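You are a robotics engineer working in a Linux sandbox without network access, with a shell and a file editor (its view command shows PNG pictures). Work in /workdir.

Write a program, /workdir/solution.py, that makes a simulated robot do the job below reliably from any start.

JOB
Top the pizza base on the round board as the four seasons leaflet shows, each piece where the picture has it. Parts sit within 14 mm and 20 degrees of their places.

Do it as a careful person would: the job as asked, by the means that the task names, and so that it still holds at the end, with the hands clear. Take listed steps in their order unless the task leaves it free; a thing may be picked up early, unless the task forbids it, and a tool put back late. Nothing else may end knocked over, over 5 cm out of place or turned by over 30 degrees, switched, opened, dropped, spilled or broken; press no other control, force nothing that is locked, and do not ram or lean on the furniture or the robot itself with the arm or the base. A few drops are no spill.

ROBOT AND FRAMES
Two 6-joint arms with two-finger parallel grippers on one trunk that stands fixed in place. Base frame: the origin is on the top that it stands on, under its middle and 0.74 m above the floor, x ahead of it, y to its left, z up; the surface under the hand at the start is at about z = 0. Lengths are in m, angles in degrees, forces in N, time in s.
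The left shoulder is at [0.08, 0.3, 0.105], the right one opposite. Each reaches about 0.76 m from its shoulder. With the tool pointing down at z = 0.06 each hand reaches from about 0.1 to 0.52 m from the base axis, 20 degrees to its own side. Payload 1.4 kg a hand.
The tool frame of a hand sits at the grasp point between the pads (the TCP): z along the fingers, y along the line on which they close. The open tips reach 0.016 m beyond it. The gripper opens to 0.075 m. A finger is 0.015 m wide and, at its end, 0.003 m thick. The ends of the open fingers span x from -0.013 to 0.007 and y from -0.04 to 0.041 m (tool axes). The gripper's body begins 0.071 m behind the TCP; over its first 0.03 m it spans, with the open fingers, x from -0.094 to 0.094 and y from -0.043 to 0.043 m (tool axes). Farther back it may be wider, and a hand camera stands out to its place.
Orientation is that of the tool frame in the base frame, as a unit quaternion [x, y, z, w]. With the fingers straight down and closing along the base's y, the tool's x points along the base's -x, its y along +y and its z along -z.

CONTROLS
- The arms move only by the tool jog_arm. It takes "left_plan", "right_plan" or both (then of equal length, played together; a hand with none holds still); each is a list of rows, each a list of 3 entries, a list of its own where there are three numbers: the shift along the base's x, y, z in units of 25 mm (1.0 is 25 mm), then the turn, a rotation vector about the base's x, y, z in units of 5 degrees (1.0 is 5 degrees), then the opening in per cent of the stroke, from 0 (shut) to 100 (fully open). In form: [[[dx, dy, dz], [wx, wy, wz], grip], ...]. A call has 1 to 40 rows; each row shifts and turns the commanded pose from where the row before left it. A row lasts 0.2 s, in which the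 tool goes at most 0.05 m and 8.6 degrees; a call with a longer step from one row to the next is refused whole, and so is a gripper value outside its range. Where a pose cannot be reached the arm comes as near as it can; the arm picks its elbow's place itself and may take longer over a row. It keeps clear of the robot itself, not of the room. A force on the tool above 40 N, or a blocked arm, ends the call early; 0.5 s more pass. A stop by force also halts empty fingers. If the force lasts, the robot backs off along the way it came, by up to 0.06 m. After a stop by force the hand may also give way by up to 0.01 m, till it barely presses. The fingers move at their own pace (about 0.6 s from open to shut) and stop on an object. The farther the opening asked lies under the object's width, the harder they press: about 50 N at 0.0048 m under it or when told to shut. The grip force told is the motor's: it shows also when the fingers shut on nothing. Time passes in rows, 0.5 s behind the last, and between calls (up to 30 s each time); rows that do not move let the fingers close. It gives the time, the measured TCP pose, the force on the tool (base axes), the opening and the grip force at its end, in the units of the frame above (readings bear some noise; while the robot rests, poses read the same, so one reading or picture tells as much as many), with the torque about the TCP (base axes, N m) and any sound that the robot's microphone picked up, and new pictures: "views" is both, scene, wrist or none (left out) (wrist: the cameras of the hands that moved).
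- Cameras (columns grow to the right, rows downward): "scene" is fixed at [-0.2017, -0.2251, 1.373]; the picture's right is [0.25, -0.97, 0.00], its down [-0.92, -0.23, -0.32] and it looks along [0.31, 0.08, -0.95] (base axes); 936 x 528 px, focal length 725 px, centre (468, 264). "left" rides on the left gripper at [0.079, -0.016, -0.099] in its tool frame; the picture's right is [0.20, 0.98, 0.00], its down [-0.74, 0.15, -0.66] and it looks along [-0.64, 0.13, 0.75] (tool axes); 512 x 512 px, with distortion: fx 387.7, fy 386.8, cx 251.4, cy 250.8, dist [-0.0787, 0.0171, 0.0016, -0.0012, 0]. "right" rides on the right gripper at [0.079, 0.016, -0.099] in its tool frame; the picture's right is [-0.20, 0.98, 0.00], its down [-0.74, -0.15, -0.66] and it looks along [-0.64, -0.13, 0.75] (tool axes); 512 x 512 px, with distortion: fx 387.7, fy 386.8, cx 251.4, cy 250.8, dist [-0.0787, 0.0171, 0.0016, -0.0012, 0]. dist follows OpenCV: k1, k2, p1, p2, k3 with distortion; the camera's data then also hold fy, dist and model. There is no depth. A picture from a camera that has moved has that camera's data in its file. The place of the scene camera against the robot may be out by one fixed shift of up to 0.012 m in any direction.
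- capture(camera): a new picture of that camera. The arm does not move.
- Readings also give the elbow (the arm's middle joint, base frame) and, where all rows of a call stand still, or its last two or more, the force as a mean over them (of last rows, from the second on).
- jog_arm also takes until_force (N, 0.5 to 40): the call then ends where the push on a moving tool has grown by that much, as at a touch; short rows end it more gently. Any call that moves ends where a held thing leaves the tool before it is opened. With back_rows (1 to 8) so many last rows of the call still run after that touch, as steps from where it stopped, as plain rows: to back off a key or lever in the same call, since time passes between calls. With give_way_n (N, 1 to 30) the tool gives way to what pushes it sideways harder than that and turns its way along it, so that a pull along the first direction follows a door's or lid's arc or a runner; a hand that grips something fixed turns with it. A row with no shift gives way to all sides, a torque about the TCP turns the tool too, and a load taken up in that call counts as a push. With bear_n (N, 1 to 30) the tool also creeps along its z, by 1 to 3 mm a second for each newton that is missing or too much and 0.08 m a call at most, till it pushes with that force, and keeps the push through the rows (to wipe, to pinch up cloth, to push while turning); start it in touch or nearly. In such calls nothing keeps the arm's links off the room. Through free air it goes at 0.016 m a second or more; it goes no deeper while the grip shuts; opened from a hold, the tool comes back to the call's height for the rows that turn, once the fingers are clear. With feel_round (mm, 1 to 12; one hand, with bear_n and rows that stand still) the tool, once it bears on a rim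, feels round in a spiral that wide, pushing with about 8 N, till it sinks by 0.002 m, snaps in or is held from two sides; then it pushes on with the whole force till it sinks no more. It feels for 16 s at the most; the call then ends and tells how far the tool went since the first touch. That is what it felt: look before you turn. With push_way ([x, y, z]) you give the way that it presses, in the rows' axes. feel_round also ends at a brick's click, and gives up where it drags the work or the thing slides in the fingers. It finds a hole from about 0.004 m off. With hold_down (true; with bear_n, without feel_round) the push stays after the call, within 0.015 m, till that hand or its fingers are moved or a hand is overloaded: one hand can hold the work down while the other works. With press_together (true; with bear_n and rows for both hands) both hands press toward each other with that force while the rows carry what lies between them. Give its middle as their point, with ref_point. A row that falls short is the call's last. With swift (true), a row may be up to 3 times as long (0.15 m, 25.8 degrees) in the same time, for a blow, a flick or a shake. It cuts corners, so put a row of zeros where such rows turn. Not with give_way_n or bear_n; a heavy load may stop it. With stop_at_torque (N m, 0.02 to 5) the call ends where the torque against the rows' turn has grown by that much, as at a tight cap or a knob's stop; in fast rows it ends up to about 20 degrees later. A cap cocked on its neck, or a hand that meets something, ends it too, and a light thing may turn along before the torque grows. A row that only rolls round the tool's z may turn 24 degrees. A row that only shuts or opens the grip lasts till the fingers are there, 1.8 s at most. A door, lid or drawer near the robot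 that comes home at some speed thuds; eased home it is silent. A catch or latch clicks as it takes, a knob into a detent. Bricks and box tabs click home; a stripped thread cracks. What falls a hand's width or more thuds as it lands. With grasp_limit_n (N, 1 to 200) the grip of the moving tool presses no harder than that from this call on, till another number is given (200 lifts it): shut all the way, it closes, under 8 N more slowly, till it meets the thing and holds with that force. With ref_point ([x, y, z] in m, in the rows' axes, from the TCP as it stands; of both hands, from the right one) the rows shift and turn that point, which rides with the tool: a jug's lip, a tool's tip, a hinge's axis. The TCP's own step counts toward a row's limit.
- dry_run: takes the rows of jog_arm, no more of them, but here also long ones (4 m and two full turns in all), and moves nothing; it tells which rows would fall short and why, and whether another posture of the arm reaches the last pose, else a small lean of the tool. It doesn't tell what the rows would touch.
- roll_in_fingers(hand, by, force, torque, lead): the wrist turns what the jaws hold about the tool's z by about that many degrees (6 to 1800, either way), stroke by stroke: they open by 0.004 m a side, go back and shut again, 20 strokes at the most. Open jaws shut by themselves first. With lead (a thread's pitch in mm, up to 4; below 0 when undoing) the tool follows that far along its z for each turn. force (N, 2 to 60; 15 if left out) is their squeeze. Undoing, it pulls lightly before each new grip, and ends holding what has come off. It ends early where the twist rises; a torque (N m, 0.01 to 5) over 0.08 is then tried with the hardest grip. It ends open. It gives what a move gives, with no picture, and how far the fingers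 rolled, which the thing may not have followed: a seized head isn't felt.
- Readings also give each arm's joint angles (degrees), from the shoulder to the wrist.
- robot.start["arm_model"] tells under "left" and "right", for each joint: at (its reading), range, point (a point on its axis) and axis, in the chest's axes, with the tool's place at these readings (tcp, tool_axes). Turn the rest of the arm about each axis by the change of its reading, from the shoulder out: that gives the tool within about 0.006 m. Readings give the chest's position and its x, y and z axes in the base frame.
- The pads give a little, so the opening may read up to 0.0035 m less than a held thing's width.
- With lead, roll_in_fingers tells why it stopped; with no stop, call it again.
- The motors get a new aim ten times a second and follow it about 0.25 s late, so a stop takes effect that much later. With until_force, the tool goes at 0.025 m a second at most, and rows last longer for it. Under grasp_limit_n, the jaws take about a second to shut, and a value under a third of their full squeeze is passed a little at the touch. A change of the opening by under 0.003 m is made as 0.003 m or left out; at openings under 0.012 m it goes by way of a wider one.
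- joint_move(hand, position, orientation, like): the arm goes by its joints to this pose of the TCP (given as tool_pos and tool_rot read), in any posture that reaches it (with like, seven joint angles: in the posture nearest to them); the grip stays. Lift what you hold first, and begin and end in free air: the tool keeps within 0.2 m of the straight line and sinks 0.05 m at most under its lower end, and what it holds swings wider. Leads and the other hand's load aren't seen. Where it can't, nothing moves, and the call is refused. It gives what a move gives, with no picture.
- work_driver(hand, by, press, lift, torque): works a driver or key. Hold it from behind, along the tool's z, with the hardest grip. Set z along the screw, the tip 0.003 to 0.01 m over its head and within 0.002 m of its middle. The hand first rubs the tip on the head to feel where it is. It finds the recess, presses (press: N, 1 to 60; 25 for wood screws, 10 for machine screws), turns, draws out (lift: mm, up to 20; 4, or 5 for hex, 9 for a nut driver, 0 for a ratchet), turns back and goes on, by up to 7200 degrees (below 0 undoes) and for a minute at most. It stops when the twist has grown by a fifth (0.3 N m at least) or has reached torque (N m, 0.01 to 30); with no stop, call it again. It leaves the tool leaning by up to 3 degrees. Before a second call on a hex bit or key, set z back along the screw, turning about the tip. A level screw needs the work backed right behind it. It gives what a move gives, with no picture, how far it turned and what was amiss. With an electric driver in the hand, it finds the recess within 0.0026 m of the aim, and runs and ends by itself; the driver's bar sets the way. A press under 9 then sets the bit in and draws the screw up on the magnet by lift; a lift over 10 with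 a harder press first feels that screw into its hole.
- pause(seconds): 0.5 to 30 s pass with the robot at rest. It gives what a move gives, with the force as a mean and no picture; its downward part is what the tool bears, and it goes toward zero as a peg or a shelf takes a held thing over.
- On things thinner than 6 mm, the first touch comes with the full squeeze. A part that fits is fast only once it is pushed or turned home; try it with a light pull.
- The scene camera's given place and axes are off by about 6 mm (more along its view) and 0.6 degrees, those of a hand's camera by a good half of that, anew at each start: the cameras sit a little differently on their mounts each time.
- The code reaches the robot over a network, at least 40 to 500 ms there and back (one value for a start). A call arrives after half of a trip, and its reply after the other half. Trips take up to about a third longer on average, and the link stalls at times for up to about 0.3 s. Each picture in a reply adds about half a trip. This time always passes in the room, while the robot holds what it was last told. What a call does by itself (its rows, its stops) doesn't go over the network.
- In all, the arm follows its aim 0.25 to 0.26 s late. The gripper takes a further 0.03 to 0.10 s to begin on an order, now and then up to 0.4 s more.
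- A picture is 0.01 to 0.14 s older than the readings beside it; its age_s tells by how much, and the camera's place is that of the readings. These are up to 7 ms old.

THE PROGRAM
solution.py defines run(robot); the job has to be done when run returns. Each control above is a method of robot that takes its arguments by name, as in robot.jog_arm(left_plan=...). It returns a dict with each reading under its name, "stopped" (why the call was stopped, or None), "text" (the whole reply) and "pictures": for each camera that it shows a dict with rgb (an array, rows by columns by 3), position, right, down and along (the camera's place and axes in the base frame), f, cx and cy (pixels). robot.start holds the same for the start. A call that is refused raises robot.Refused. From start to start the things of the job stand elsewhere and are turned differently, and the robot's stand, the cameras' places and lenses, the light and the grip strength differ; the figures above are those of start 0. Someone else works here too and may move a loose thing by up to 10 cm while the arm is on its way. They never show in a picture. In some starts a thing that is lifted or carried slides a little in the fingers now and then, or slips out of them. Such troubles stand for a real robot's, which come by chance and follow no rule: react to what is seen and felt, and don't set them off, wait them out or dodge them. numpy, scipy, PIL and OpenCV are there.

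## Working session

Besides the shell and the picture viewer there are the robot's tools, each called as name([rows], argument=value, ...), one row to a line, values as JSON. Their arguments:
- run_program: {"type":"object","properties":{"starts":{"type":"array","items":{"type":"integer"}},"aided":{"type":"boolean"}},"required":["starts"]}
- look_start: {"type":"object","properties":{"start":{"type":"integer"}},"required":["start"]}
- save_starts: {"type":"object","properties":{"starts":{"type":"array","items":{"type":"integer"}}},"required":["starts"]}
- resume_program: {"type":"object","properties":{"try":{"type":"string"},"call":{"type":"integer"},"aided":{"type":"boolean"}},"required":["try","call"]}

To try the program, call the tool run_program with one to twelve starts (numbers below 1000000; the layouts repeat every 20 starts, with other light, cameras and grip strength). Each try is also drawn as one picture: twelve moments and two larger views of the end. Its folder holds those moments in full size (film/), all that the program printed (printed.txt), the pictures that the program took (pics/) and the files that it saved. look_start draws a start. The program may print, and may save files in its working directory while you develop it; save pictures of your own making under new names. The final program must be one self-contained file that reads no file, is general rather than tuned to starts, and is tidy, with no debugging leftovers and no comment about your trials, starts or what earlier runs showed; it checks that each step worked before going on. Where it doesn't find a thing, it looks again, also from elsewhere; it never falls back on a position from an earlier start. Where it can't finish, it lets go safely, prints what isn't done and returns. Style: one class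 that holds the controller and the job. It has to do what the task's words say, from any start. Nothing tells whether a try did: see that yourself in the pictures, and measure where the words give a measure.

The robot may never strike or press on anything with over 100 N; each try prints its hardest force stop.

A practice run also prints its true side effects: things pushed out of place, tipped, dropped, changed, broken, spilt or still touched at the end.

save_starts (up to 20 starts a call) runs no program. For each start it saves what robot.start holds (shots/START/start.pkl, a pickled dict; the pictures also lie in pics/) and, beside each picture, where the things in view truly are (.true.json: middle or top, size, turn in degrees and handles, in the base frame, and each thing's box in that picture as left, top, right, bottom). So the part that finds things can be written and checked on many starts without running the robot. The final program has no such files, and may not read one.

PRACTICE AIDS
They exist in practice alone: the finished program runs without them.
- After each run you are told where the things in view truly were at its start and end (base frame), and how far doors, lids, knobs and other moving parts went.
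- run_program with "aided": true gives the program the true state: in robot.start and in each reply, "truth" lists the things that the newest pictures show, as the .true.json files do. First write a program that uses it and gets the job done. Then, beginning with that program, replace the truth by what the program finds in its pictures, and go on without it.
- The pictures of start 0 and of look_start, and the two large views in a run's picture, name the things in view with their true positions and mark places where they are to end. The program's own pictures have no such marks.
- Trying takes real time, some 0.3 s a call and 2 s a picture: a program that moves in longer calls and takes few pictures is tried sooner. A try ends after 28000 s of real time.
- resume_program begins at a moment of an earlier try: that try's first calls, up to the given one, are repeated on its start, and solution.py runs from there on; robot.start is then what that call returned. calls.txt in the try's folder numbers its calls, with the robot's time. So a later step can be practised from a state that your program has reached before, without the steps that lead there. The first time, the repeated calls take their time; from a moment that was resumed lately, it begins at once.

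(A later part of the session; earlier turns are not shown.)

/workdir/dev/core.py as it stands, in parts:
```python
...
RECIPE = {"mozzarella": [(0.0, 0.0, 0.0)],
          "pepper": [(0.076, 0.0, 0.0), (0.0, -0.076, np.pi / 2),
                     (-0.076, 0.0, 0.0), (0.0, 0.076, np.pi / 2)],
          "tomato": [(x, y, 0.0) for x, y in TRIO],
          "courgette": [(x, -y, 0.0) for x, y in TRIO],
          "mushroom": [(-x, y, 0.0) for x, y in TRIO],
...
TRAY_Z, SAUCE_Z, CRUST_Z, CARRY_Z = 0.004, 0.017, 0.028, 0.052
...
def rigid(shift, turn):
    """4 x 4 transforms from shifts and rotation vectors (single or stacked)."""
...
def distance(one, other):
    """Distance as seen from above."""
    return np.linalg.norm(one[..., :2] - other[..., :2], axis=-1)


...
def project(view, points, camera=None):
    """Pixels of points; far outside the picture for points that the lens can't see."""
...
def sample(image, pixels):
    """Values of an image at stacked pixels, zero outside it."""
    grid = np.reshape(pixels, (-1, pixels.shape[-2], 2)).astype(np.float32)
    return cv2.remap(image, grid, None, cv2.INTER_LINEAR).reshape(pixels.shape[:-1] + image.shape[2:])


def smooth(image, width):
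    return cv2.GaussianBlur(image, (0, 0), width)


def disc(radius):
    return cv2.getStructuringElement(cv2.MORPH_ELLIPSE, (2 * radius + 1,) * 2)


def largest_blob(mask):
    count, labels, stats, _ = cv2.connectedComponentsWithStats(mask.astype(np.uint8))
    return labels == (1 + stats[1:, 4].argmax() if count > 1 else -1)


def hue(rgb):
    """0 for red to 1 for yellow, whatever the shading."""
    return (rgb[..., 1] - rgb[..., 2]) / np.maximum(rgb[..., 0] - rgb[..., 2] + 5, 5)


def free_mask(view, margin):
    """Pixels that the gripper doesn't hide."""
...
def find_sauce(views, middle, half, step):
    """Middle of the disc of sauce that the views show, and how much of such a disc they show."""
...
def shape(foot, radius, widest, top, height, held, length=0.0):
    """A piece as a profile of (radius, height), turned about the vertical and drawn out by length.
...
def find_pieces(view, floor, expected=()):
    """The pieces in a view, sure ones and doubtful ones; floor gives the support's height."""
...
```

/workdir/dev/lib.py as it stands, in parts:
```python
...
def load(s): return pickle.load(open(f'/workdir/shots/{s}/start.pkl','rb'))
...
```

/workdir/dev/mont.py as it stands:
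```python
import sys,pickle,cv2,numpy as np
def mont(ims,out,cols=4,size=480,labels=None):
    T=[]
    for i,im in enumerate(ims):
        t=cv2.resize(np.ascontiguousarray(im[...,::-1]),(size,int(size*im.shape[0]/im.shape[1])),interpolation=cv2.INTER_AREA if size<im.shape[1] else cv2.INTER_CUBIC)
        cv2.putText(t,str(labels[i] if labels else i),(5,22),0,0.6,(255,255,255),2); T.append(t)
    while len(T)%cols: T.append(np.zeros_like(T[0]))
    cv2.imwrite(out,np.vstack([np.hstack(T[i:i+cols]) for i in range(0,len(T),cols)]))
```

run_program(starts=[71300,182441,290362,333703,404184,517925,628246,739567,840888,951109,162330,273451])

```text
start 71300: the program ran to its end; ended at 648 s after 391 calls; force stops 0; side effects: none; picture: runs/035_start71300/film.png
truly, at the start (base frame, m): mozzarella ball middle [0.199, -0.42, 0.017], turned -91.0 degrees; yellow pepper strip middle [0.21, 0.273, 0.01], turned -90.0 degrees; yellow pepper strip middle [0.21, 0.157, 0.01], turned -90.0 degrees; yellow pepper strip middle [0.265, 0.273, 0.01], turned -90.0 degrees; tomato half middle [0.425, 0.29, 0.014], turned -90.0 degrees; tomato half middle [0.425, 0.215, 0.014], turned -90.0 degrees; tomato half middle [0.425, 0.14, 0.014], turned -90.0 degrees; courgette round middle [0.39, -0.347, 0.012], turned -91.0 degrees; courgette round middle [0.389, -0.422, 0.012], turned -91.0 degrees; courgette round middle [0.388, -0.497, 0.012], turned -91.0 degrees; mushroom cap middle [0.345, 0.29, 0.013], turned -90.0 degrees; mushroom cap middle [0.345, 0.215, 0.013], turned -90.0 degrees; black olive middle [0.29, -0.334, 0.015], turned -91.0 degrees; black olive middle [0.29, -0.392, 0.015], turned -91.0 degrees; black olive middle [0.289, -0.45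, 0.015], turned -91.0 degrees; black olive middle [0.288, -0.508, 0.015], turned -91.0 degrees
truly, at the end (base frame, m): mozzarella ball middle [0.341, -0.1, 0.031], turned -16.0 degrees; yellow pepper strip middle [0.264, -0.102, 0.024], turned 0.0 degrees; yellow pepper strip middle [0.342, -0.177, 0.024], turned -89.0 degrees; yellow pepper strip middle [0.341, -0.024, 0.024], turned -89.0 degrees; yellow pepper strip middle [0.416, -0.099, 0.024], turned -179.0 degrees; tomato half middle [0.436, -0.053, 0.028], turned -89.0 degrees; tomato half middle [0.388, -0.009, 0.028], turned -155.0 degrees; courgette round middle [0.389, -0.193, 0.026], turned -125.0 degrees; courgette round middle [0.383, -0.144, 0.026], turned -31.0 degrees; courgette round middle [0.435, -0.146, 0.026], turned -83.0 degrees; mushroom cap middle [0.248, -0.055, 0.027], turned -119.0 degrees; mushroom cap middle [0.298, -0.058, 0.027], turned -129.0 degrees; mushroom cap middle [0.293, -0.006, 0.027], turned -128.0 degrees; black olive middle [0.307, -0.178, 0.029], turned -71.0 degrees; black olive middle [0.266, -0.178, 0.029], turned -25.0 degrees; black olive middle [0.304, -0.137, 0.029], turned -41.0 degrees
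The pizza is topped.

start 182441: the program ran to its end; ended at 644 s after 405 calls; force stops 0; side effects: none; picture: runs/035_start182441/film.png
truly, at the start (base frame, m): mozzarella ball middle [0.202, -0.347, 0.017], turned -91.0 degrees; yellow pepper strip middle [0.21, 0.373, 0.01], turned -90.0 degrees; yellow pepper strip middle [0.21, 0.257, 0.01], turned -90.0 degrees; yellow pepper strip middle [0.265, 0.373, 0.01], turned -90.0 degrees; yellow pepper strip middle [0.265, 0.257, 0.01], turned -90.0 degrees; tomato half middle [0.425, 0.39, 0.014], turned -90.0 degrees; tomato half middle [0.425, 0.315, 0.014], turned -90.0 degrees; tomato half middle [0.425, 0.24, 0.014], turned -90.0 degrees; courgette round middle [0.394, -0.276, 0.012], turned -91.0 degrees; courgette round middle [0.392, -0.351, 0.012], turned -91.0 degrees; courgette round middle [0.391, -0.426, 0.012], turned -91.0 degrees; mushroom cap middle [0.345, 0.39, 0.013], turned -90.0 degrees; mushroom cap middle [0.345, 0.315, 0.013], turned -90.0 degrees; mushroom cap middle [0.345, 0.24, 0.013], turned -90.0 degrees; black olive middle [0.293, -0.32, 0.015], turned -91.0 degrees; black olive middle [0.292, -0.378, 0.015], turned -91.0 degrees
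truly, at the end (base frame, m): mozzarella ball middle [0.342, 0.001, 0.031], turned 3.0 degrees; yellow pepper strip middle [0.343, -0.076, 0.024], turned 90.0 degrees; yellow pepper strip middle [0.266, 0.0, 0.024], turned 0.0 degrees; yellow pepper strip middle [0.419, 0.0, 0.024], turned -180.0 degrees; yellow pepper strip middle [0.341, 0.077, 0.024], turned 90.0 degrees; tomato half middle [0.385, 0.042, 0.028], turned -158.0 degrees; tomato half middle [0.436, 0.047, 0.028], turned -81.0 degrees; tomato half middle [0.387, 0.092, 0.028], turned 173.0 degrees; courgette round middle [0.389, -0.094, 0.026], turned -2.0 degrees; courgette round middle [0.386, -0.041, 0.026], turned -44.0 degrees; courgette round middle [0.436, -0.044, 0.026], turned -82.0 degrees; mushroom cap middle [0.25, 0.046, 0.027], turned -145.0 degrees; mushroom cap middle [0.299, 0.042, 0.027], turned -144.0 degrees; mushroom cap middle [0.295, 0.092, 0.027], turned -134.0 degrees; black olive middle [0.306, -0.078, 0.029], turned -45.0 degrees; black olive middle [0.266, -0.076, 0.029], turned -39.0 degrees
The pizza is topped.

start 290362: the program ran to its end; ended at 658 s after 405 calls; force stops 0; side effects: none; picture: runs/035_start290362/film.png
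truly, at the start (base frame, m): mozzarella ball middle [0.202, -0.433, 0.017], turned -99.0 degrees; yellow pepper strip middle [0.21, 0.273, 0.01], turned -90.0 degrees; yellow pepper strip middle [0.21, 0.157, 0.01], turned -90.0 degrees; yellow pepper strip middle [0.265, 0.273, 0.01], turned -90.0 degrees; yellow pepper strip middle [0.265, 0.157, 0.01], turned -90.0 degrees; tomato half middle [0.425, 0.29, 0.014], turned -90.0 degrees; tomato half middle [0.425, 0.215, 0.014], turned -90.0 degrees; tomato half middle [0.425, 0.14, 0.014], turned -90.0 degrees; courgette round middle [0.401, -0.389, 0.012], turned -99.0 degrees; courgette round middle [0.389, -0.463, 0.012], turned -99.0 degrees; courgette round middle [0.378, -0.537, 0.012], turned -99.0 degrees; mushroom cap middle [0.345, 0.29, 0.013], turned -90.0 degrees; mushroom cap middle [0.345, 0.215, 0.013], turned -90.0 degrees; mushroom cap middle [0.345, 0.14, 0.013], turned -90.0 degrees; black olive middle [0.304, -0.361, 0.015], turned -99.0 degrees; black olive middle [0.295, -0.419, 0.015], turned -99.0 degrees
truly, at the end (base frame, m): mozzarella ball middle [0.342, -0.1, 0.031], turned -23.0 degrees; yellow pepper strip middle [0.265, -0.101, 0.024], turned 0.0 degrees; yellow pepper strip middle [0.343, -0.176, 0.024], turned -90.0 degrees; yellow pepper strip middle [0.342, -0.024, 0.024], turned -90.0 degrees; yellow pepper strip middle [0.418, -0.1, 0.024], turned 180.0 degrees; tomato half middle [0.385, -0.059, 0.028], turned -136.0 degrees; tomato half middle [0.437, -0.053, 0.028], turned -75.0 degrees; tomato half middle [0.387, -0.008, 0.028], turned -154.0 degrees; courgette round middle [0.39, -0.195, 0.026], turned -127.0 degrees; courgette round middle [0.386, -0.141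, 0.026], turned -32.0 degrees; courgette round middle [0.437, -0.147, 0.026], turned -86.0 degrees; mushroom cap middle [0.249, -0.054, 0.027], turned -119.0 degrees; mushroom cap middle [0.3, -0.058, 0.027], turned -129.0 degrees; mushroom cap middle [0.296, -0.01, 0.027], turned -128.0 degrees; black olive middle [0.265, -0.177, 0.029], turned -29.0 degrees; black olive middle [0.305, -0.138, 0.029], turned -45.0 degrees
The pizza is topped.

start 333703: the program ran to its end; ended at 628 s after 394 calls; force stops 0; side effects: none; picture: runs/035_start333703/film.png
truly, at the start (base frame, m): mozzarella ball middle [0.2, -0.363, 0.017], turned -87.0 degrees; yellow pepper strip middle [0.21, 0.373, 0.01], turned -90.0 degrees; yellow pepper strip middle [0.21, 0.257, 0.01], turned -90.0 degrees; yellow pepper strip middle [0.265, 0.373, 0.01], turned -90.0 degrees; yellow pepper strip middle [0.265, 0.257, 0.01], turned -90.0 degrees; tomato half middle [0.425, 0.39, 0.014], turned -90.0 degrees; tomato half middle [0.425, 0.315, 0.014], turned -90.0 degrees; tomato half middle [0.425, 0.24, 0.014], turned -90.0 degrees; courgette round middle [0.387, -0.279, 0.012], turned -87.0 degrees; courgette round middle [0.39, -0.354, 0.012], turned -87.0 degrees; courgette round middle [0.393, -0.429, 0.012], turned -87.0 degrees; mushroom cap middle [0.345, 0.39, 0.013], turned -90.0 degrees; mushroom cap middle [0.345, 0.315, 0.013], turned -90.0 degrees; mushroom cap middle [0.345, 0.24, 0.013], turned -90.0 degrees; black olive middle [0.286, -0.272, 0.015], turned -87.0 degrees; black olive middle [0.289, -0.33, 0.015], turned -87.0 degrees
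truly, at the end (base frame, m): mozzarella ball middle [0.341, -0.001, 0.031], turned 13.0 degrees; yellow pepper strip middle [0.341, -0.077, 0.024], turned 90.0 degrees; yellow pepper strip middle [0.267, 0.0, 0.024], turned 0.0 degrees; yellow pepper strip middle [0.417, -0.001, 0.024], turned -180.0 degrees; yellow pepper strip middle [0.342, 0.075, 0.024], turned -90.0 degrees; tomato half middle [0.384, 0.042, 0.028], turned -143.0 degrees; tomato half middle [0.435, 0.046, 0.028], turned -81.0 degrees; tomato half middle [0.388, 0.092, 0.028], turned -173.0 degrees; courgette round middle [0.388, -0.096, 0.026], turned 1.0 degrees; courgette round middle [0.385, -0.044, 0.026], turned -25.0 degrees; courgette round middle [0.433, -0.046, 0.026], turned -77.0 degrees; mushroom cap middle [0.247, 0.046, 0.027], turned -145.0 degrees; mushroom cap middle [0.298, 0.043, 0.027], turned -139.0 degrees; mushroom cap middle [0.294, 0.092, 0.027], turned -134.0 degrees; black olive middle [0.306, -0.08, 0.029], turned -68.0 degrees; black olive middle [0.304, -0.038, 0.029], turned -22.0 degrees
The pizza is topped.

start 404184: the program ran to its end; ended at 615 s after 393 calls; force stops 0; side effects: none; picture: runs/035_start404184/film.png
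truly, at the start (base frame, m): mozzarella ball middle [0.25, -0.323, 0.017], turned -76.0 degrees; yellow pepper strip middle [0.256, 0.423, 0.01], turned -89.0 degrees; yellow pepper strip middle [0.258, 0.307, 0.01], turned -89.0 degrees; yellow pepper strip middle [0.311, 0.424, 0.01], turned -89.0 degrees; yellow pepper strip middle [0.313, 0.308, 0.01], turned -89.0 degrees; tomato half middle [0.47, 0.444, 0.014], turned -89.0 degrees; tomato half middle [0.472, 0.369, 0.014], turned -89.0 degrees; tomato half middle [0.473, 0.294, 0.014], turned -89.0 degrees; courgette round middle [0.416, -0.203, 0.012], turned -76.0 degrees; courgette round middle [0.434, -0.276, 0.012], turned -76.0 degrees; courgette round middle [0.453, -0.348, 0.012], turned -76.0 degrees; mushroom cap middle [0.39, 0.443, 0.013], turned -89.0 degrees; mushroom cap middle [0.392, 0.368, 0.013], turned -89.0 degrees; mushroom cap middle [0.393, 0.293, 0.013], turned -89.0 degrees; black olive middle [0.316, -0.216, 0.015], turned -76.0 degrees; black olive middle [0.33, -0.272, 0.015], turned -76.0 degrees
truly, at the end (base frame, m): mozzarella ball middle [0.391, 0.05, 0.031], turned -6.0 degrees; yellow pepper strip middle [0.391, -0.023, 0.024], turned 90.0 degrees; yellow pepper strip middle [0.316, 0.051, 0.024], turned 180.0 degrees; yellow pepper strip middle [0.467, 0.049, 0.024], turned 180.0 degrees; yellow pepper strip middle [0.39, 0.125, 0.024], turned 90.0 degrees; tomato half middle [0.434, 0.091, 0.028], turned -152.0 degrees; tomato half middle [0.486, 0.097, 0.028], turned -79.0 degrees; tomato half middle [0.438, 0.143, 0.028], turned -35.0 degrees; courgette round middle [0.439, -0.039, 0.026], turned 3.0 degrees; courgette round middle [0.436, 0.009, 0.026],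 turned -39.0 degrees; courgette round middle [0.486, 0.006, 0.026], turned -63.0 degrees; mushroom cap middle [0.299, 0.095, 0.027], turned -138.0 degrees; mushroom cap middle [0.348, 0.093, 0.027], turned -138.0 degrees; black olive middle [0.315, -0.026, 0.029], turned -47.0 degrees; black olive middle [0.357, -0.028, 0.029], turned -39.0 degrees; black olive middle [0.313, 0.014, 0.029], turned -35.0 degrees
The pizza is topped.

start 517925: the program ran to its end; ended at 723 s after 453 calls; force stops 0; side effects: none; picture: runs/035_start517925/film.png
truly, at the start (base frame, m): mozzarella ball middle [0.214, -0.426, 0.017], turned -92.0 degrees; yellow pepper strip middle [0.21, 0.273, 0.01], turned -90.0 degrees; yellow pepper strip middle [0.21, 0.157, 0.01], turned -90.0 degrees; yellow pepper strip middle [0.265, 0.273, 0.01], turned -90.0 degrees; yellow pepper strip middle [0.265, 0.157, 0.01], turned -90.0 degrees; tomato half middle [0.425, 0.29, 0.014], turned -90.0 degrees; tomato half middle [0.425, 0.215, 0.014], turned -90.0 degrees; tomato half middle [0.425, 0.14, 0.014], turned -90.0 degrees; courgette round middle [0.406, -0.356, 0.012], turned -92.0 degrees; courgette round middle [0.404, -0.431, 0.012], turned -92.0 degrees; courgette round middle [0.402, -0.506, 0.012], turned -92.0 degrees; mushroom cap middle [0.345, 0.29, 0.013], turned -90.0 degrees; mushroom cap middle [0.345, 0.215, 0.013], turned -90.0 degrees; mushroom cap middle [0.345, 0.14, 0.013], turned -90.0 degrees; black olive middle [0.306, -0.341, 0.015], turned -92.0 degrees; black olive middle [0.304, -0.399, 0.015], turned -92.0 degrees
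truly, at the end (base frame, m): mozzarella ball middle [0.344, -0.101, 0.031], turned -9.0 degrees; yellow pepper strip middle [0.266, -0.1, 0.024], turned 0.0 degrees; yellow pepper strip middle [0.343, -0.18, 0.024], turned -91.0 degrees; yellow pepper strip middle [0.345, -0.026, 0.024], turned -90.0 degrees; yellow pepper strip middle [0.417, -0.1, 0.024], turned 179.0 degrees; tomato half middle [0.387, -0.06, 0.028], turned -135.0 degrees; tomato half middle [0.439, -0.053, 0.028], turned -89.0 degrees; tomato half middle [0.39, -0.009, 0.028], turned -169.0 degrees; courgette round middle [0.39, -0.193, 0.026], turned -125.0 degrees; courgette round middle [0.437, -0.145, 0.026], turned -81.0 degrees; courgette round middle [0.387, -0.143, 0.026], turned -23.0 degrees; mushroom cap middle [0.251, -0.056, 0.027], turned -118.0 degrees; mushroom cap middle [0.302, -0.059, 0.027], turned -129.0 degrees; mushroom cap middle [0.298, -0.009, 0.027], turned -128.0 degrees; black olive middle [0.266, -0.179, 0.029], turned -30.0 degrees; black olive middle [0.307, -0.138, 0.029], turned -45.0 degrees
The pizza is topped.

start 628246: the program ran to its end; ended at 751 s after 402 calls; force stops 0; side effects: none; picture: runs/035_start628246/film.png
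truly, at the start (base frame, m): mozzarella ball middle [0.205, -0.326, 0.017], turned -93.0 degrees; yellow pepper strip middle [0.21, 0.373, 0.01], turned -90.0 degrees; yellow pepper strip middle [0.21, 0.257, 0.01], turned -90.0 degrees; yellow pepper strip middle [0.265, 0.373, 0.01], turned -90.0 degrees; yellow pepper strip middle [0.265, 0.257, 0.01], turned -90.0 degrees; tomato half middle [0.425, 0.39, 0.014], turned -90.0 degrees; tomato half middle [0.425, 0.315, 0.014], turned -90.0 degrees; tomato half middle [0.425, 0.24, 0.014], turned -90.0 degrees; courgette round middle [0.399, -0.26, 0.012], turned -93.0 degrees; courgette round middle [0.395, -0.335, 0.012], turned -93.0 degrees; courgette round middle [0.391, -0.41, 0.012], turned -93.0 degrees; mushroom cap middle [0.345, 0.39, 0.013], turned -90.0 degrees; mushroom cap middle [0.345, 0.315, 0.013], turned -90.0 degrees; mushroom cap middle [0.345, 0.24, 0.013], turned -90.0 degrees; black olive middle [0.299, -0.243, 0.015], turned -93.0 degrees; black olive middle [0.296, -0.301, 0.015], turned -93.0 degrees
truly, at the end (base frame, m): mozzarella ball middle [0.341, 0.001, 0.031], turned -4.0 degrees; yellow pepper strip middle [0.341, -0.075, 0.024], turned 90.0 degrees; yellow pepper strip middle [0.266, -0.001, 0.024], turned 0.0 degrees; yellow pepper strip middle [0.417, -0.001, 0.024], turned 179.0 degrees; yellow pepper strip middle [0.342, 0.075, 0.024], turned -90.0 degrees; tomato half middle [0.383, 0.043, 0.028], turned -160.0 degrees; tomato half middle [0.435, 0.046, 0.028], turned -84.0 degrees; tomato half middle [0.389, 0.095, 0.028], turned -174.0 degrees; courgette round middle [0.386, -0.091, 0.026], turned -7.0 degrees; courgette round middle [0.434, -0.047, 0.026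], turned -96.0 degrees; courgette round middle [0.385, -0.042, 0.026], turned -34.0 degrees; mushroom cap middle [0.298, 0.042, 0.027], turned -159.0 degrees; black olive middle [0.306, -0.078, 0.029], turned -93.0 degrees; black olive middle [0.262, -0.078, 0.029], turned -44.0 degrees; black olive middle [0.303, -0.037, 0.029], turned -28.0 degrees; topping tray middle [0.305, -0.331, 0.007], turned -93.0 degrees
The pizza is topped.

start 739567: the program ran to its end; ended at 679 s after 397 calls; force stops 0; side effects: none; picture: runs/035_start739567/film.png
truly, at the start (base frame, m): mozzarella ball middle [0.219, -0.457, 0.017], turned -93.0 degrees; yellow pepper strip middle [0.21, 0.273, 0.01], turned -90.0 degrees; yellow pepper strip middle [0.21, 0.157, 0.01], turned -90.0 degrees; yellow pepper strip middle [0.265, 0.273, 0.01], turned -90.0 degrees; yellow pepper strip middle [0.265, 0.157, 0.01], turned -90.0 degrees; tomato half middle [0.425, 0.29, 0.014], turned -90.0 degrees; tomato half middle [0.425, 0.215, 0.014], turned -90.0 degrees; tomato half middle [0.425, 0.14, 0.014], turned -90.0 degrees; courgette round middle [0.413, -0.393, 0.012], turned -93.0 degrees; courgette round middle [0.408, -0.468, 0.012], turned -93.0 degrees; courgette round middle [0.404, -0.543, 0.012], turned -93.0 degrees; mushroom cap middle [0.345, 0.29, 0.013], turned -90.0 degrees; mushroom cap middle [0.345, 0.215, 0.013], turned -90.0 degrees; black olive middle [0.314, -0.375, 0.015], turned -93.0 degrees; black olive middle [0.31, -0.433, 0.015], turned -93.0 degrees; black olive middle [0.307, -0.491, 0.015], turned -93.0 degrees
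truly, at the end (base frame, m): mozzarella ball middle [0.344, -0.101, 0.031], turned -22.0 degrees; yellow pepper strip middle [0.266, -0.102, 0.024], turned 0.0 degrees; yellow pepper strip middle [0.342, -0.178, 0.024], turned -89.0 degrees; yellow pepper strip middle [0.343, -0.024, 0.024], turned -90.0 degrees; yellow pepper strip middle [0.417, -0.102, 0.024], turned 180.0 degrees; tomato half middle [0.385, -0.06, 0.028], turned -135.0 degrees; tomato half middle [0.439, -0.055, 0.028], turned -74.0 degrees; tomato half middle [0.39, -0.009, 0.028], turned -155.0 degrees; courgette round middle [0.39, -0.197, 0.026], turned -121.0 degrees; courgette round middle [0.385, -0.146, 0.026], turned -28.0 degrees; courgette round middle [0.436, -0.15, 0.026], turned -82.0 degrees; mushroom cap middle [0.25, -0.055, 0.027], turned -118.0 degrees; mushroom cap middle [0.3, -0.059, 0.027], turned -114.0 degrees; mushroom cap middle [0.296, -0.008, 0.027], turned -128.0 degrees; black olive middle [0.308, -0.179, 0.029], turned -66.0 degrees; black olive middle [0.265, -0.178, 0.029], turned -23.0 degrees
The pizza is topped.

start 840888: the program ran to its end; ended at 733 s after 398 calls; force stops 0; side effects: none; picture: runs/035_start840888/film.png
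truly, at the start (base frame, m): mozzarella ball middle [0.197, -0.349, 0.017], turned -96.0 degrees; yellow pepper strip middle [0.21, 0.373, 0.01], turned -90.0 degrees; yellow pepper strip middle [0.21, 0.257, 0.01], turned -90.0 degrees; yellow pepper strip middle [0.265, 0.373, 0.01], turned -90.0 degrees; yellow pepper strip middle [0.265, 0.257, 0.01], turned -90.0 degrees; tomato half middle [0.425, 0.39, 0.014], turned -90.0 degrees; tomato half middle [0.425, 0.315, 0.014], turned -90.0 degrees; tomato half middle [0.425, 0.24, 0.014], turned -90.0 degrees; courgette round middle [0.393, -0.293, 0.012], turned -96.0 degrees; courgette round middle [0.386, -0.367, 0.012], turned -96.0 degrees; courgette round middle [0.379, -0.442, 0.012], turned -96.0 degrees; mushroom cap middle [0.345, 0.39, 0.013], turned -90.0 degrees; mushroom cap middle [0.345, 0.315, 0.013], turned -90.0 degrees; mushroom cap middle [0.345, 0.24, 0.013], turned -90.0 degrees; black olive middle [0.295, -0.271, 0.015], turned -96.0 degrees; black olive middle [0.289, -0.329, 0.015], turned -96.0 degrees
truly, at the end (base frame, m): mozzarella ball middle [0.34, -0.002, 0.031], turned 3.0 degrees; yellow pepper strip middle [0.341, -0.076, 0.024], turned 90.0 degrees; yellow pepper strip middle [0.266, 0.0, 0.024], turned 0.0 degrees; yellow pepper strip middle [0.418, 0.0, 0.024], turned -180.0 degrees; yellow pepper strip middle [0.34, 0.076, 0.024], turned -90.0 degrees; tomato half middle [0.435, 0.046, 0.028], turned -108.0 degrees; tomato half middle [0.384, 0.043, 0.028], turned -102.0 degrees; tomato half middle [0.386, 0.093, 0.028], turned -173.0 degrees; courgette round middle [0.387, -0.092, 0.026], turned 12.0 degrees; courgette round middle [0.435, -0.045, 0.026], turned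 -92.0 degrees; courgette round middle [0.384, -0.043, 0.026], turned -17.0 degrees; mushroom cap middle [0.298, 0.043, 0.027], turned -128.0 degrees; mushroom cap middle [0.293, 0.095, 0.027], turned -134.0 degrees; topping tray middle [0.296, -0.359, 0.007], turned -96.0 degrees; topping tray middle [0.325, 0.315, 0.007], turned -90.0 degrees; teal t-shirt middle [0.196, 0.604, 0.032], its own corners (two of the hem, then the upper outer ends) [[0.111, 0.59, 0.002], [0.188, 0.608, 0.001], [0.244, 0.506, 0.001], [0.139, 0.678, 0.001]], the middle of its top edge [0.286, 0.576, 0.002], 21% lying open
The pizza is topped.

start 951109: the program ran to its end; ended at 617 s after 398 calls; force stops 0; side effects: none; picture: runs/035_start951109/film.png
truly, at the start (base frame, m): mozzarella ball middle [0.208, -0.447, 0.017], turned -94.0 degrees; yellow pepper strip middle [0.21, 0.273, 0.01], turned -90.0 degrees; yellow pepper strip middle [0.21, 0.157, 0.01], turned -90.0 degrees; yellow pepper strip middle [0.265, 0.273, 0.01], turned -90.0 degrees; yellow pepper strip middle [0.265, 0.157, 0.01], turned -90.0 degrees; tomato half middle [0.425, 0.29, 0.014], turned -90.0 degrees; tomato half middle [0.425, 0.215, 0.014], turned -90.0 degrees; tomato half middle [0.425, 0.14, 0.014], turned -90.0 degrees; courgette round middle [0.403, -0.387, 0.012], turned -94.0 degrees; courgette round middle [0.397, -0.462, 0.012], turned -94.0 degrees; courgette round middle [0.392, -0.536, 0.012], turned -94.0 degrees; mushroom cap middle [0.345, 0.29, 0.013], turned -90.0 degrees; mushroom cap middle [0.345, 0.215, 0.013], turned -90.0 degrees; mushroom cap middle [0.345, 0.14, 0.013], turned -90.0 degrees; black olive middle [0.304, -0.367, 0.015], turned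 -94.0 degrees; black olive middle [0.3, -0.425, 0.015], turned -94.0 degrees
truly, at the end (base frame, m): mozzarella ball middle [0.341, -0.1, 0.031], turned -15.0 degrees; yellow pepper strip middle [0.266, -0.1, 0.024], turned 0.0 degrees; yellow pepper strip middle [0.342, -0.176, 0.024], turned -90.0 degrees; yellow pepper strip middle [0.343, -0.023, 0.024], turned -90.0 degrees; yellow pepper strip middle [0.417, -0.1, 0.024], turned 180.0 degrees; tomato half middle [0.385, -0.058, 0.028], turned -136.0 degrees; tomato half middle [0.436, -0.053, 0.028], turned -74.0 degrees; tomato half middle [0.389, -0.01, 0.028], turned -155.0 degrees; courgette round middle [0.389, -0.193, 0.026], turned -122.0 degrees; courgette round middle [0.437, -0.146, 0.026], turned -92.0 degrees; courgette round middle [0.385, -0.142, 0.026], turned -18.0 degrees; mushroom cap middle [0.249, -0.054, 0.027], turned -119.0 degrees; mushroom cap middle [0.3, -0.057, 0.027], turned -130.0 degrees; mushroom cap middle [0.296, -0.007, 0.027], turned -128.0 degrees; black olive middle [0.306, -0.178, 0.029], turned -67.0 degrees; black olive middle [0.265, -0.177, 0.029], turned -39.0 degrees
The pizza is topped.

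start 162330: the program ran to its end; ended at 680 s after 417 calls; force stops 0; side effects: none; picture: runs/035_start162330/film.png
truly, at the start (base frame, m): mozzarella ball middle [0.232, -0.393, 0.017], turned -84.0 degrees; yellow pepper strip middle [0.26, 0.323, 0.01], turned -90.0 degrees; yellow pepper strip middle [0.26, 0.207, 0.01], turned -90.0 degrees; yellow pepper strip middle [0.315, 0.323, 0.01], turned -90.0 degrees; yellow pepper strip middle [0.315, 0.207, 0.01], turned -90.0 degrees; tomato half middle [0.475, 0.34, 0.014], turned -90.0 degrees; tomato half middle [0.475, 0.265, 0.014], turned -90.0 degrees; tomato half middle [0.475, 0.19, 0.014], turned -90.0 degrees; courgette round middle [0.413, -0.299, 0.012], turned -84.0 degrees; courgette round middle [0.421, -0.374, 0.012], turned -84.0 degrees; courgette round middle [0.428, -0.448, 0.012], turned -84.0 degrees; mushroom cap middle [0.395, 0.34, 0.013], turned -90.0 degrees; mushroom cap middle [0.395, 0.265, 0.013], turned -90.0 degrees; mushroom cap middle [0.395, 0.19, 0.013], turned -90.0 degrees; black olive middle [0.313, -0.297, 0.015], turned -84.0 degrees; black olive middle [0.318, -0.355, 0.015], turned -84.0 degrees
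truly, at the end (base frame, m): mozzarella ball middle [0.391, -0.05, 0.031], turned -18.0 degrees; yellow pepper strip middle [0.315, -0.051, 0.024], turned -180.0 degrees; yellow pepper strip middle [0.466, -0.049, 0.024], turned -180.0 degrees; yellow pepper strip middle [0.392, -0.121, 0.024], turned 90.0 degrees; yellow pepper strip middle [0.391, 0.025, 0.024], turned -89.0 degrees; tomato half middle [0.433, -0.007, 0.028], turned -136.0 degrees; tomato half middle [0.482, -0.002, 0.028], turned -90.0 degrees; tomato half middle [0.438, 0.046, 0.028], turned -169.0 degrees; courgette round middle [0.44, -0.14, 0.026], turned -135.0 degrees; courgette round middle [0.434, -0.094, 0.026], turned -29.0 degrees; courgette round middle [0.483, -0.093, 0.026], turned -81.0 degrees; mushroom cap middle [0.349, -0.008, 0.027], turned -131.0 degrees; mushroom cap middle [0.346, 0.043, 0.027], turned -130.0 degrees; black olive middle [0.355, -0.088, 0.029], turned -15.0 degrees; topping tray middle [0.331, -0.383, 0.007], turned -84.0 degrees; topping tray middle [0.375, 0.265, 0.007], turned -90.0 degrees
The pizza is topped.

start 273451: the program ran to its end; ended at 738 s after 386 calls; force stops 0; side effects: none; picture: runs/035_start273451/film.png
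truly, at the start (base frame, m): mozzarella ball middle [0.201, -0.386, 0.017], turned -92.0 degrees; yellow pepper strip middle [0.206, 0.336, 0.01], turned -90.0 degrees; yellow pepper strip middle [0.206, 0.22, 0.01], turned -90.0 degrees; yellow pepper strip middle [0.261, 0.336, 0.01], turned -90.0 degrees; yellow pepper strip middle [0.261, 0.22, 0.01], turned -90.0 degrees; tomato half middle [0.421, 0.354, 0.014], turned -90.0 degrees; tomato half middle [0.421, 0.279, 0.014], turned -90.0 degrees; tomato half middle [0.421, 0.204, 0.014], turned -90.0 degrees; courgette round middle [0.394, -0.319, 0.012], turned -92.0 degrees; courgette round middle [0.391, -0.394, 0.012], turned -92.0 degrees; courgette round middle [0.388, -0.469, 0.012], turned -92.0 degrees; mushroom cap middle [0.341, 0.353, 0.013], turned -90.0 degrees; mushroom cap middle [0.341, 0.278, 0.013], turned -90.0 degrees; mushroom cap middle [0.341, 0.203, 0.013], turned -90.0 degrees; black olive middle [0.295, -0.303, 0.015], turned -92.0 degrees; black olive middle [0.292, -0.361, 0.015], turned -92.0 degrees
truly, at the end (base frame, m): mozzarella ball middle [0.339, -0.052, 0.031], turned -3.0 degrees; yellow pepper strip middle [0.341, -0.126, 0.024], turned 90.0 degrees; yellow pepper strip middle [0.267, -0.051, 0.024], turned 0.0 degrees; yellow pepper strip middle [0.417, -0.05, 0.024], turned -180.0 degrees; yellow pepper strip middle [0.34, 0.025, 0.024], turned -90.0 degrees; tomato half middle [0.383, -0.008, 0.028], turned -142.0 degrees; tomato half middle [0.386, 0.042, 0.028], turned -164.0 degrees; tomato half middle [0.433, -0.003, 0.028], turned -69.0 degrees; courgette round middle [0.387, -0.143, 0.026], turned 12.0 degrees; courgette round middle [0.383, -0.093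, 0.026], turned -29.0 degrees; courgette round middle [0.433, -0.096, 0.026], turned -81.0 degrees; mushroom cap middle [0.246, -0.005, 0.027], turned -130.0 degrees; mushroom cap middle [0.297, -0.008, 0.027], turned -137.0 degrees; mushroom cap middle [0.294, 0.042, 0.027], turned -134.0 degrees; black olive middle [0.307, -0.13, 0.029], turned -87.0 degrees; black olive middle [0.303, -0.089, 0.029], turned -40.0 degrees
The pizza is topped.
```

```bash
cd /workdir/dev; cat > fin.py <<'E'
from off import *
import json
CEN={**{k:(.34,-.10) for k in (0,2,5,7,9)},**{k:(.34,0) for k in (1,3,6,8,17)},11:(.34,-.05),12:(.34,-.05),10:(.39,-.05),14:(.39,0),16:(.39,0),15:(.39,-.1),13:(.39,-.15),19:(.39,-.15),4:(.39,.05),18:(.39,.05)}
ims=[];labs=[]
for d in sorted(glob.glob(f'../runs/{sys.argv[1]}_*')):
    n=int(d.split('start')[-1]);c=np.array(CEN[n%20]);cam=json.load(open(d+'/pics/000_scene.json'));im=cv2.imread(sorted(glob.glob(d+'/film/*.png'))[-1])[...,::-1]
    k=im.shape[1]/936;R=np.array([cam['right'],cam['down'],cam['along']])
    def rect(c,half,step):
        g=np.arange(-half,half,step);y,x=np.meshgrid(-g,-g);P=np.dstack([c[0]+x,c[1]+y,0*x+.03]);L=(P-cam['position'])@R.T
        return cv2.remap(im,(k*(L[...,:2]/L[...,2:]*cam['f']+[cam['cx'],cam['cy']])).astype(np.float32),None,cv2.INTER_CUBIC)
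    a=rect(c,.19,.001).astype(np.float32);m=largest_blob(cv2.morphologyEx(np.uint8((a[...,0]>1.5*a[...,1])&(hue(a)<.5)),cv2.MORPH_OPEN,disc(1))|0)
    m=np.uint8((a[...,0]>1.5*a[...,1])&(hue(a)<.5)).astype(np.float32);r=np.hypot(*np.mgrid[-145:146,-145:146]);f=cv2.filter2D(m,-1,np.float32((r<127)&(r>112))-np.float32((r>129)&(r<144)))
    i,j=np.unravel_index(f.argmax(),f.shape);c=c-(np.array([i,j])-190)*.001
    b=rect(c,.15,.001)
    for P in RECIPE.values():
        for x,y,_ in P: cv2.circle(b,(int(round(150-y*1e3)),int(round(150-x*1e3))),14,(0,255,255),1,cv2.LINE_AA)
    ims.append(b);labs.append(n)
mont(ims,'../tmp/a.png',4,330,labs)
E
python fin.py 035
```

```text
(no output)
```

View /workdir/tmp/a.png

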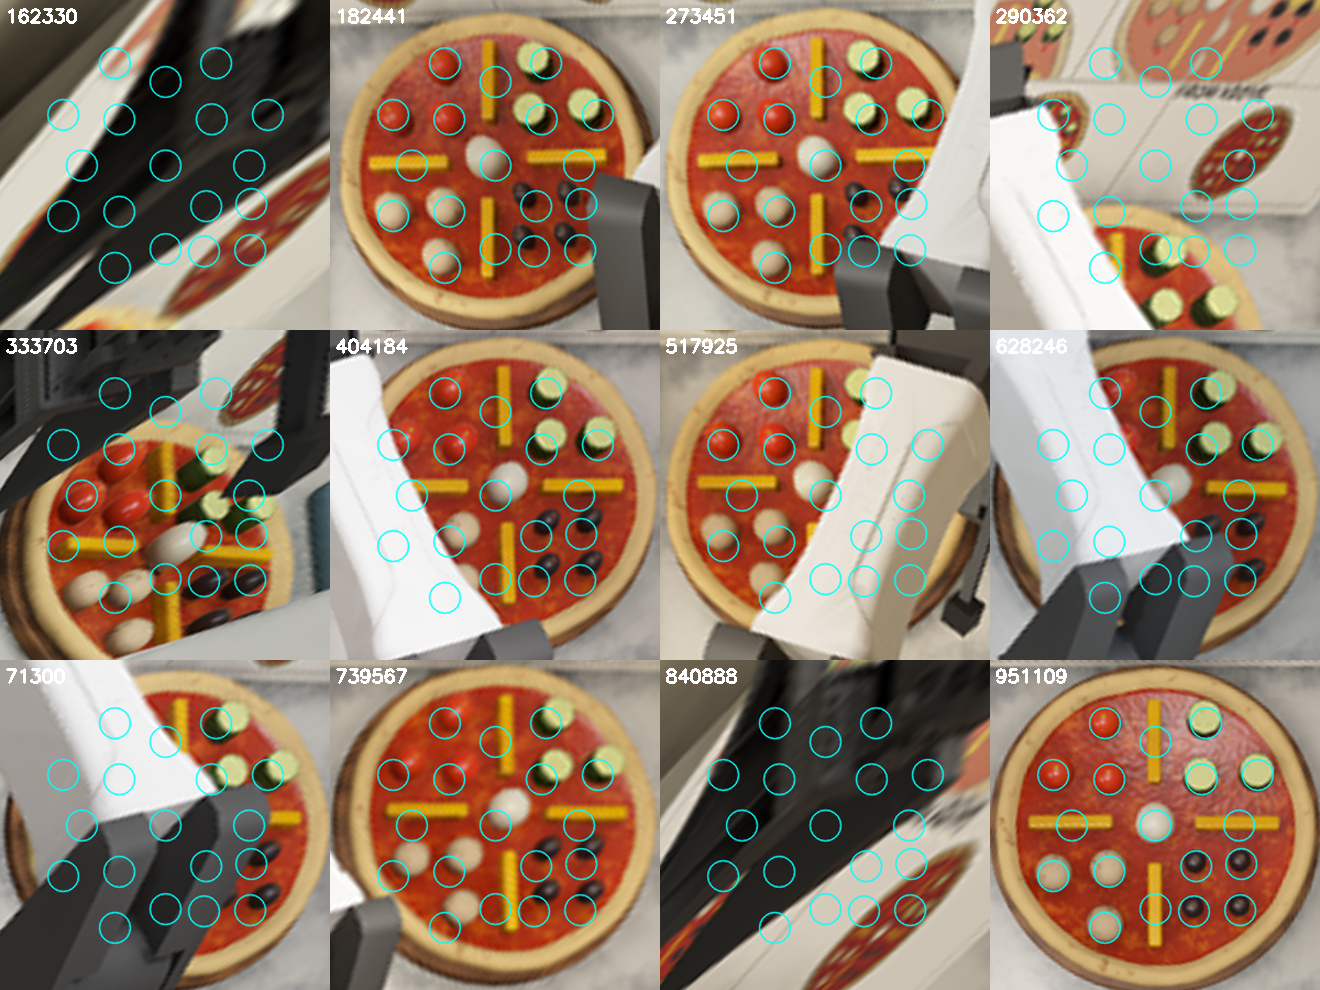

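```bash
cd /workdir/dev; cat > fin2.py <<'E'
from off import *
import json
exec(open('fin.py').read().split('\n')[2])
NOM=[(k,np.array([x,y,SAUCE_Z,a])) for k,P in RECIPE.items() for x,y,a in P]
ims=[];labs=[]
for d in sorted(glob.glob(f'../runs/{sys.argv[1]}_*')):
    n=int(d.split('start')[-1]);c=np.array(CEN[n%20])+[.001,0];F=sorted(glob.glob(d+'/pics/*.png'),key=lambda f:int(os.path.basename(f).split('_')[0]))[-4:]
    best={};acc=np.zeros((300,300,3));W=np.zeros((300,300))
    for f in F:
        s=json.load(open(f[:-3]+'json'));raw=cv2.imread(f)[...,::-1];cam=np.eye(4);cam[:3,:3]=Rotation.from_matrix(np.transpose([s['right'],s['down'],s['along']])).as_matrix();cam[:3,3]=np.array(s['position'])-[*c,0]
        v=Record(rgb=smooth(raw.astype(np.float32),.8),dist=np.array(s['dist']),lens=np.array([[s['f'],0,s['cx']],[0,s['fy'],s['cy']],[0,0,1]]),camera=cam,gap=.075)
        m=np.eye(4);sg=-1 if 'left' in f else 1;m[:3,:3]=Rotation.from_matrix(np.transpose([[-.2*sg,.98,0],[-.74,-.15*sg,-.66],[-.64,-.13*sg,.75]])).as_matrix();m[:3,3]=[.079,.016*sg,-.099];v.mount=m;v.free=free_mask(v,10)
        fl=lambda p:np.full(p.shape[:-1],SAUCE_Z)
        for it in range(4):
            P=[p for p in find_pieces(v,fl) if np.hypot(*p.spot[:2])<.15];M=[]
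            for p in P:
                j=min((j for j,(k,q) in enumerate(NOM) if k==p.kind),key=lambda j:distance(NOM[j][1],p.spot))
                if distance(NOM[j][1],p.spot)<.03: M.append((j,p,project(v,(p.spot[:3]+[0,0,.009])[None])[0]))
            if it==3 or len(M)<3: break
            X=np.array([NOM[j][1][:3]+[0,0,.009] for j,_,_ in M]);U=np.array([u for *_,u in M])
            x=least_squares(lambda x:np.r_[(project(v,X,cam@rigid(x[:3],x[3:]))-U).ravel()/5,x[:3]/.01,x[3:]/.05],np.zeros(6),loss='soft_l1').x;v.camera=cam@rigid(x[:3],x[3:])
        for j,p,_ in M:
            if p.sure and (j not in best or p.range<best[j].range): best[j]=p
        g=np.arange(-.15,.1495,.001);y,x=np.meshgrid(-g,-g);G=np.dstack([x,y,0*x+.028]);px=project(v,G);w=sample(cv2.erode(v.free,disc(3)),px)/(distance(G,v.camera[:3,3])+.02);up=w>W;acc[up]=sample(raw,px)[up];W=np.maximum(W,w)
    print(n,'seen',len(best),'worst mm',round(max(distance(NOM[j][1],p.spot) for j,p in best.items())*1e3,1),'unseen',[(NOM[j][0],*NOM[j][1][:2].round(3).tolist()) for j in range(18) if j not in best])
    b=acc.astype(np.uint8)
    for _,q in NOM: cv2.circle(b,(int(round(150-q[1]*1e3)),int(round(150-q[0]*1e3))),14,(0,255,255),1,cv2.LINE_AA)
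    ims.append(b);labs.append(n)
mont(ims,'../tmp/a.png',4,330,labs)
E
python fin2.py 035; cmp core.py ../solution.py && cmp ../solution.py ../runs/035_start71300/solution.py && echo same
```

```text
162330 seen 16 worst mm 3.8 unseen [('pepper', 0.076, 0.0), ('pepper', -0.076, 0.0)]
182441 seen 17 worst mm 3.1 unseen [('pepper', -0.076, 0.0)]
273451 seen 17 worst mm 2.6 unseen [('pepper', -0.076, 0.0)]
290362 seen 18 worst mm 3.4 unseen []
333703 seen 18 worst mm 3.0 unseen []
404184 seen 16 worst mm 4.2 unseen [('pepper', -0.076, 0.0), ('olive', -0.035, -0.078)]
517925 seen 18 worst mm 5.0 unseen []
628246 seen 13 worst mm 29.5 unseen [('pepper', 0.076, 0.0), ('pepper', -0.076, 0.0), ('mushroom', -0.042, 0.042), ('mushroom', -0.093, 0.046), ('mushroom', -0.046, 0.093)]
71300 seen 18 worst mm 4.7 unseen []
739567 seen 18 worst mm 4.2 unseen []
840888 seen 13 worst mm 16.3 unseen [('pepper', 0.076, 0.0), ('pepper', 0.0, -0.076), ('pepper', -0.076, 0.0), ('mushroom', -0.042, 0.042), ('mushroom', -0.093, 0.046)]
951109 seen 18 worst mm 4.3 unseen []
same
```

View /workdir/tmp/a.png

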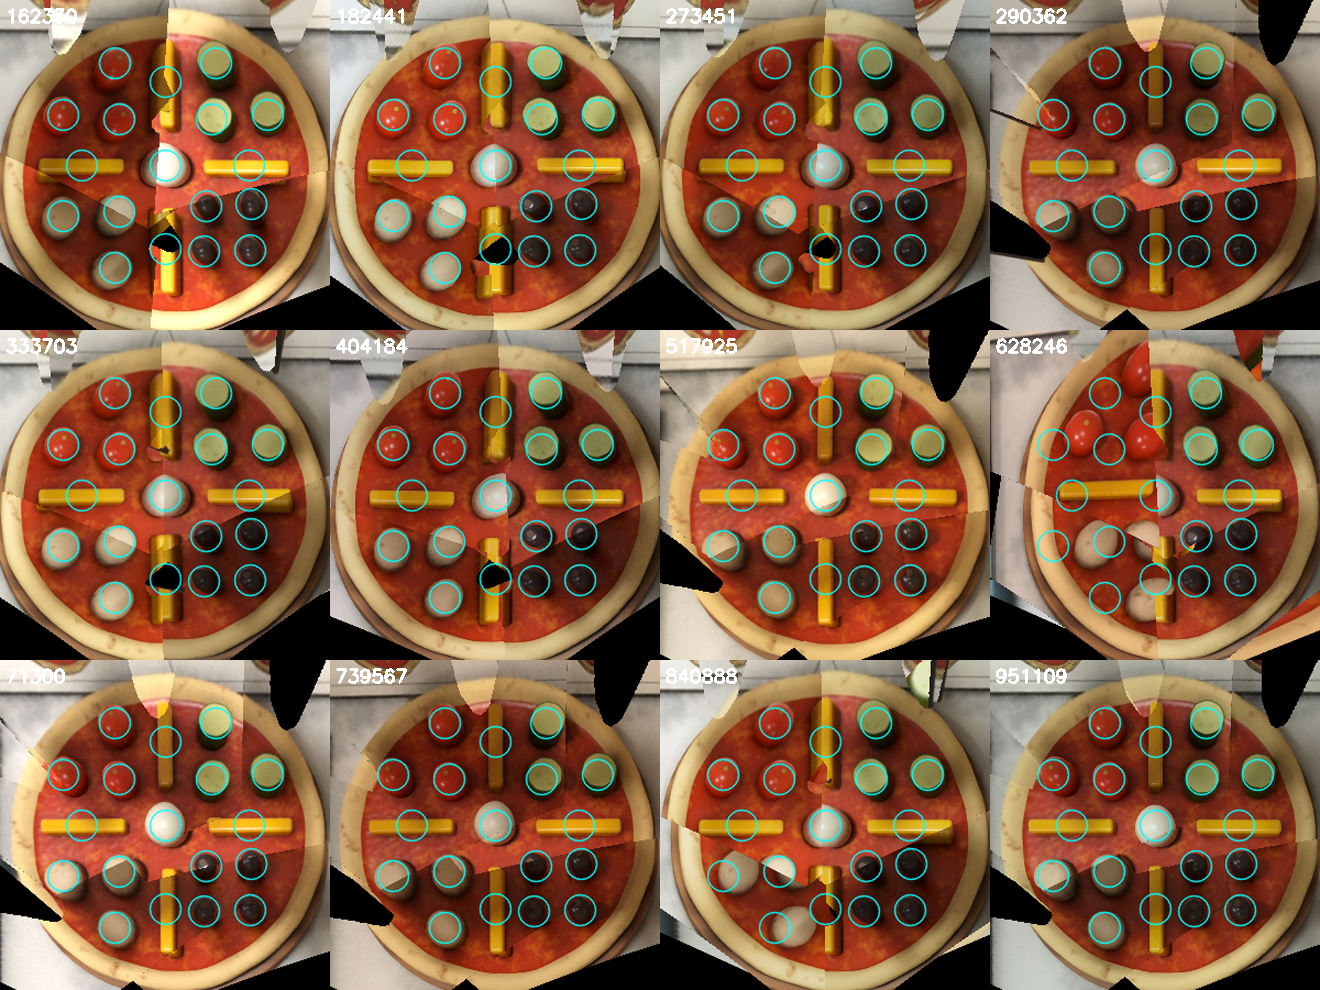

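```bash
cd /workdir/dev; python - <<'E'
s=open('fin2.py').read()
s=s.replace("        fl=lambda","        cam[:2,3]-=find_sauce([v],(0,0),.2,.002)[0]\n        fl=lambda").replace("for d in sorted(glob.glob(f'../runs/{sys.argv[1]}_*')):","for d in ['../runs/035_start628246','../runs/035_start840888']:").replace("'../tmp/a.png',4,330","'../tmp/a.png',2,400")
open('fin3.py','w').write(s)
E
python fin3.py 035
```

```text
628246 seen 16 worst mm 19.9 unseen [('pepper', -0.076, 0.0), ('tomato', 0.042, 0.042)]
840888 seen 15 worst mm 2.0 unseen [('pepper', 0.076, 0.0), ('pepper', 0.0, -0.076), ('pepper', -0.076, 0.0)]
```

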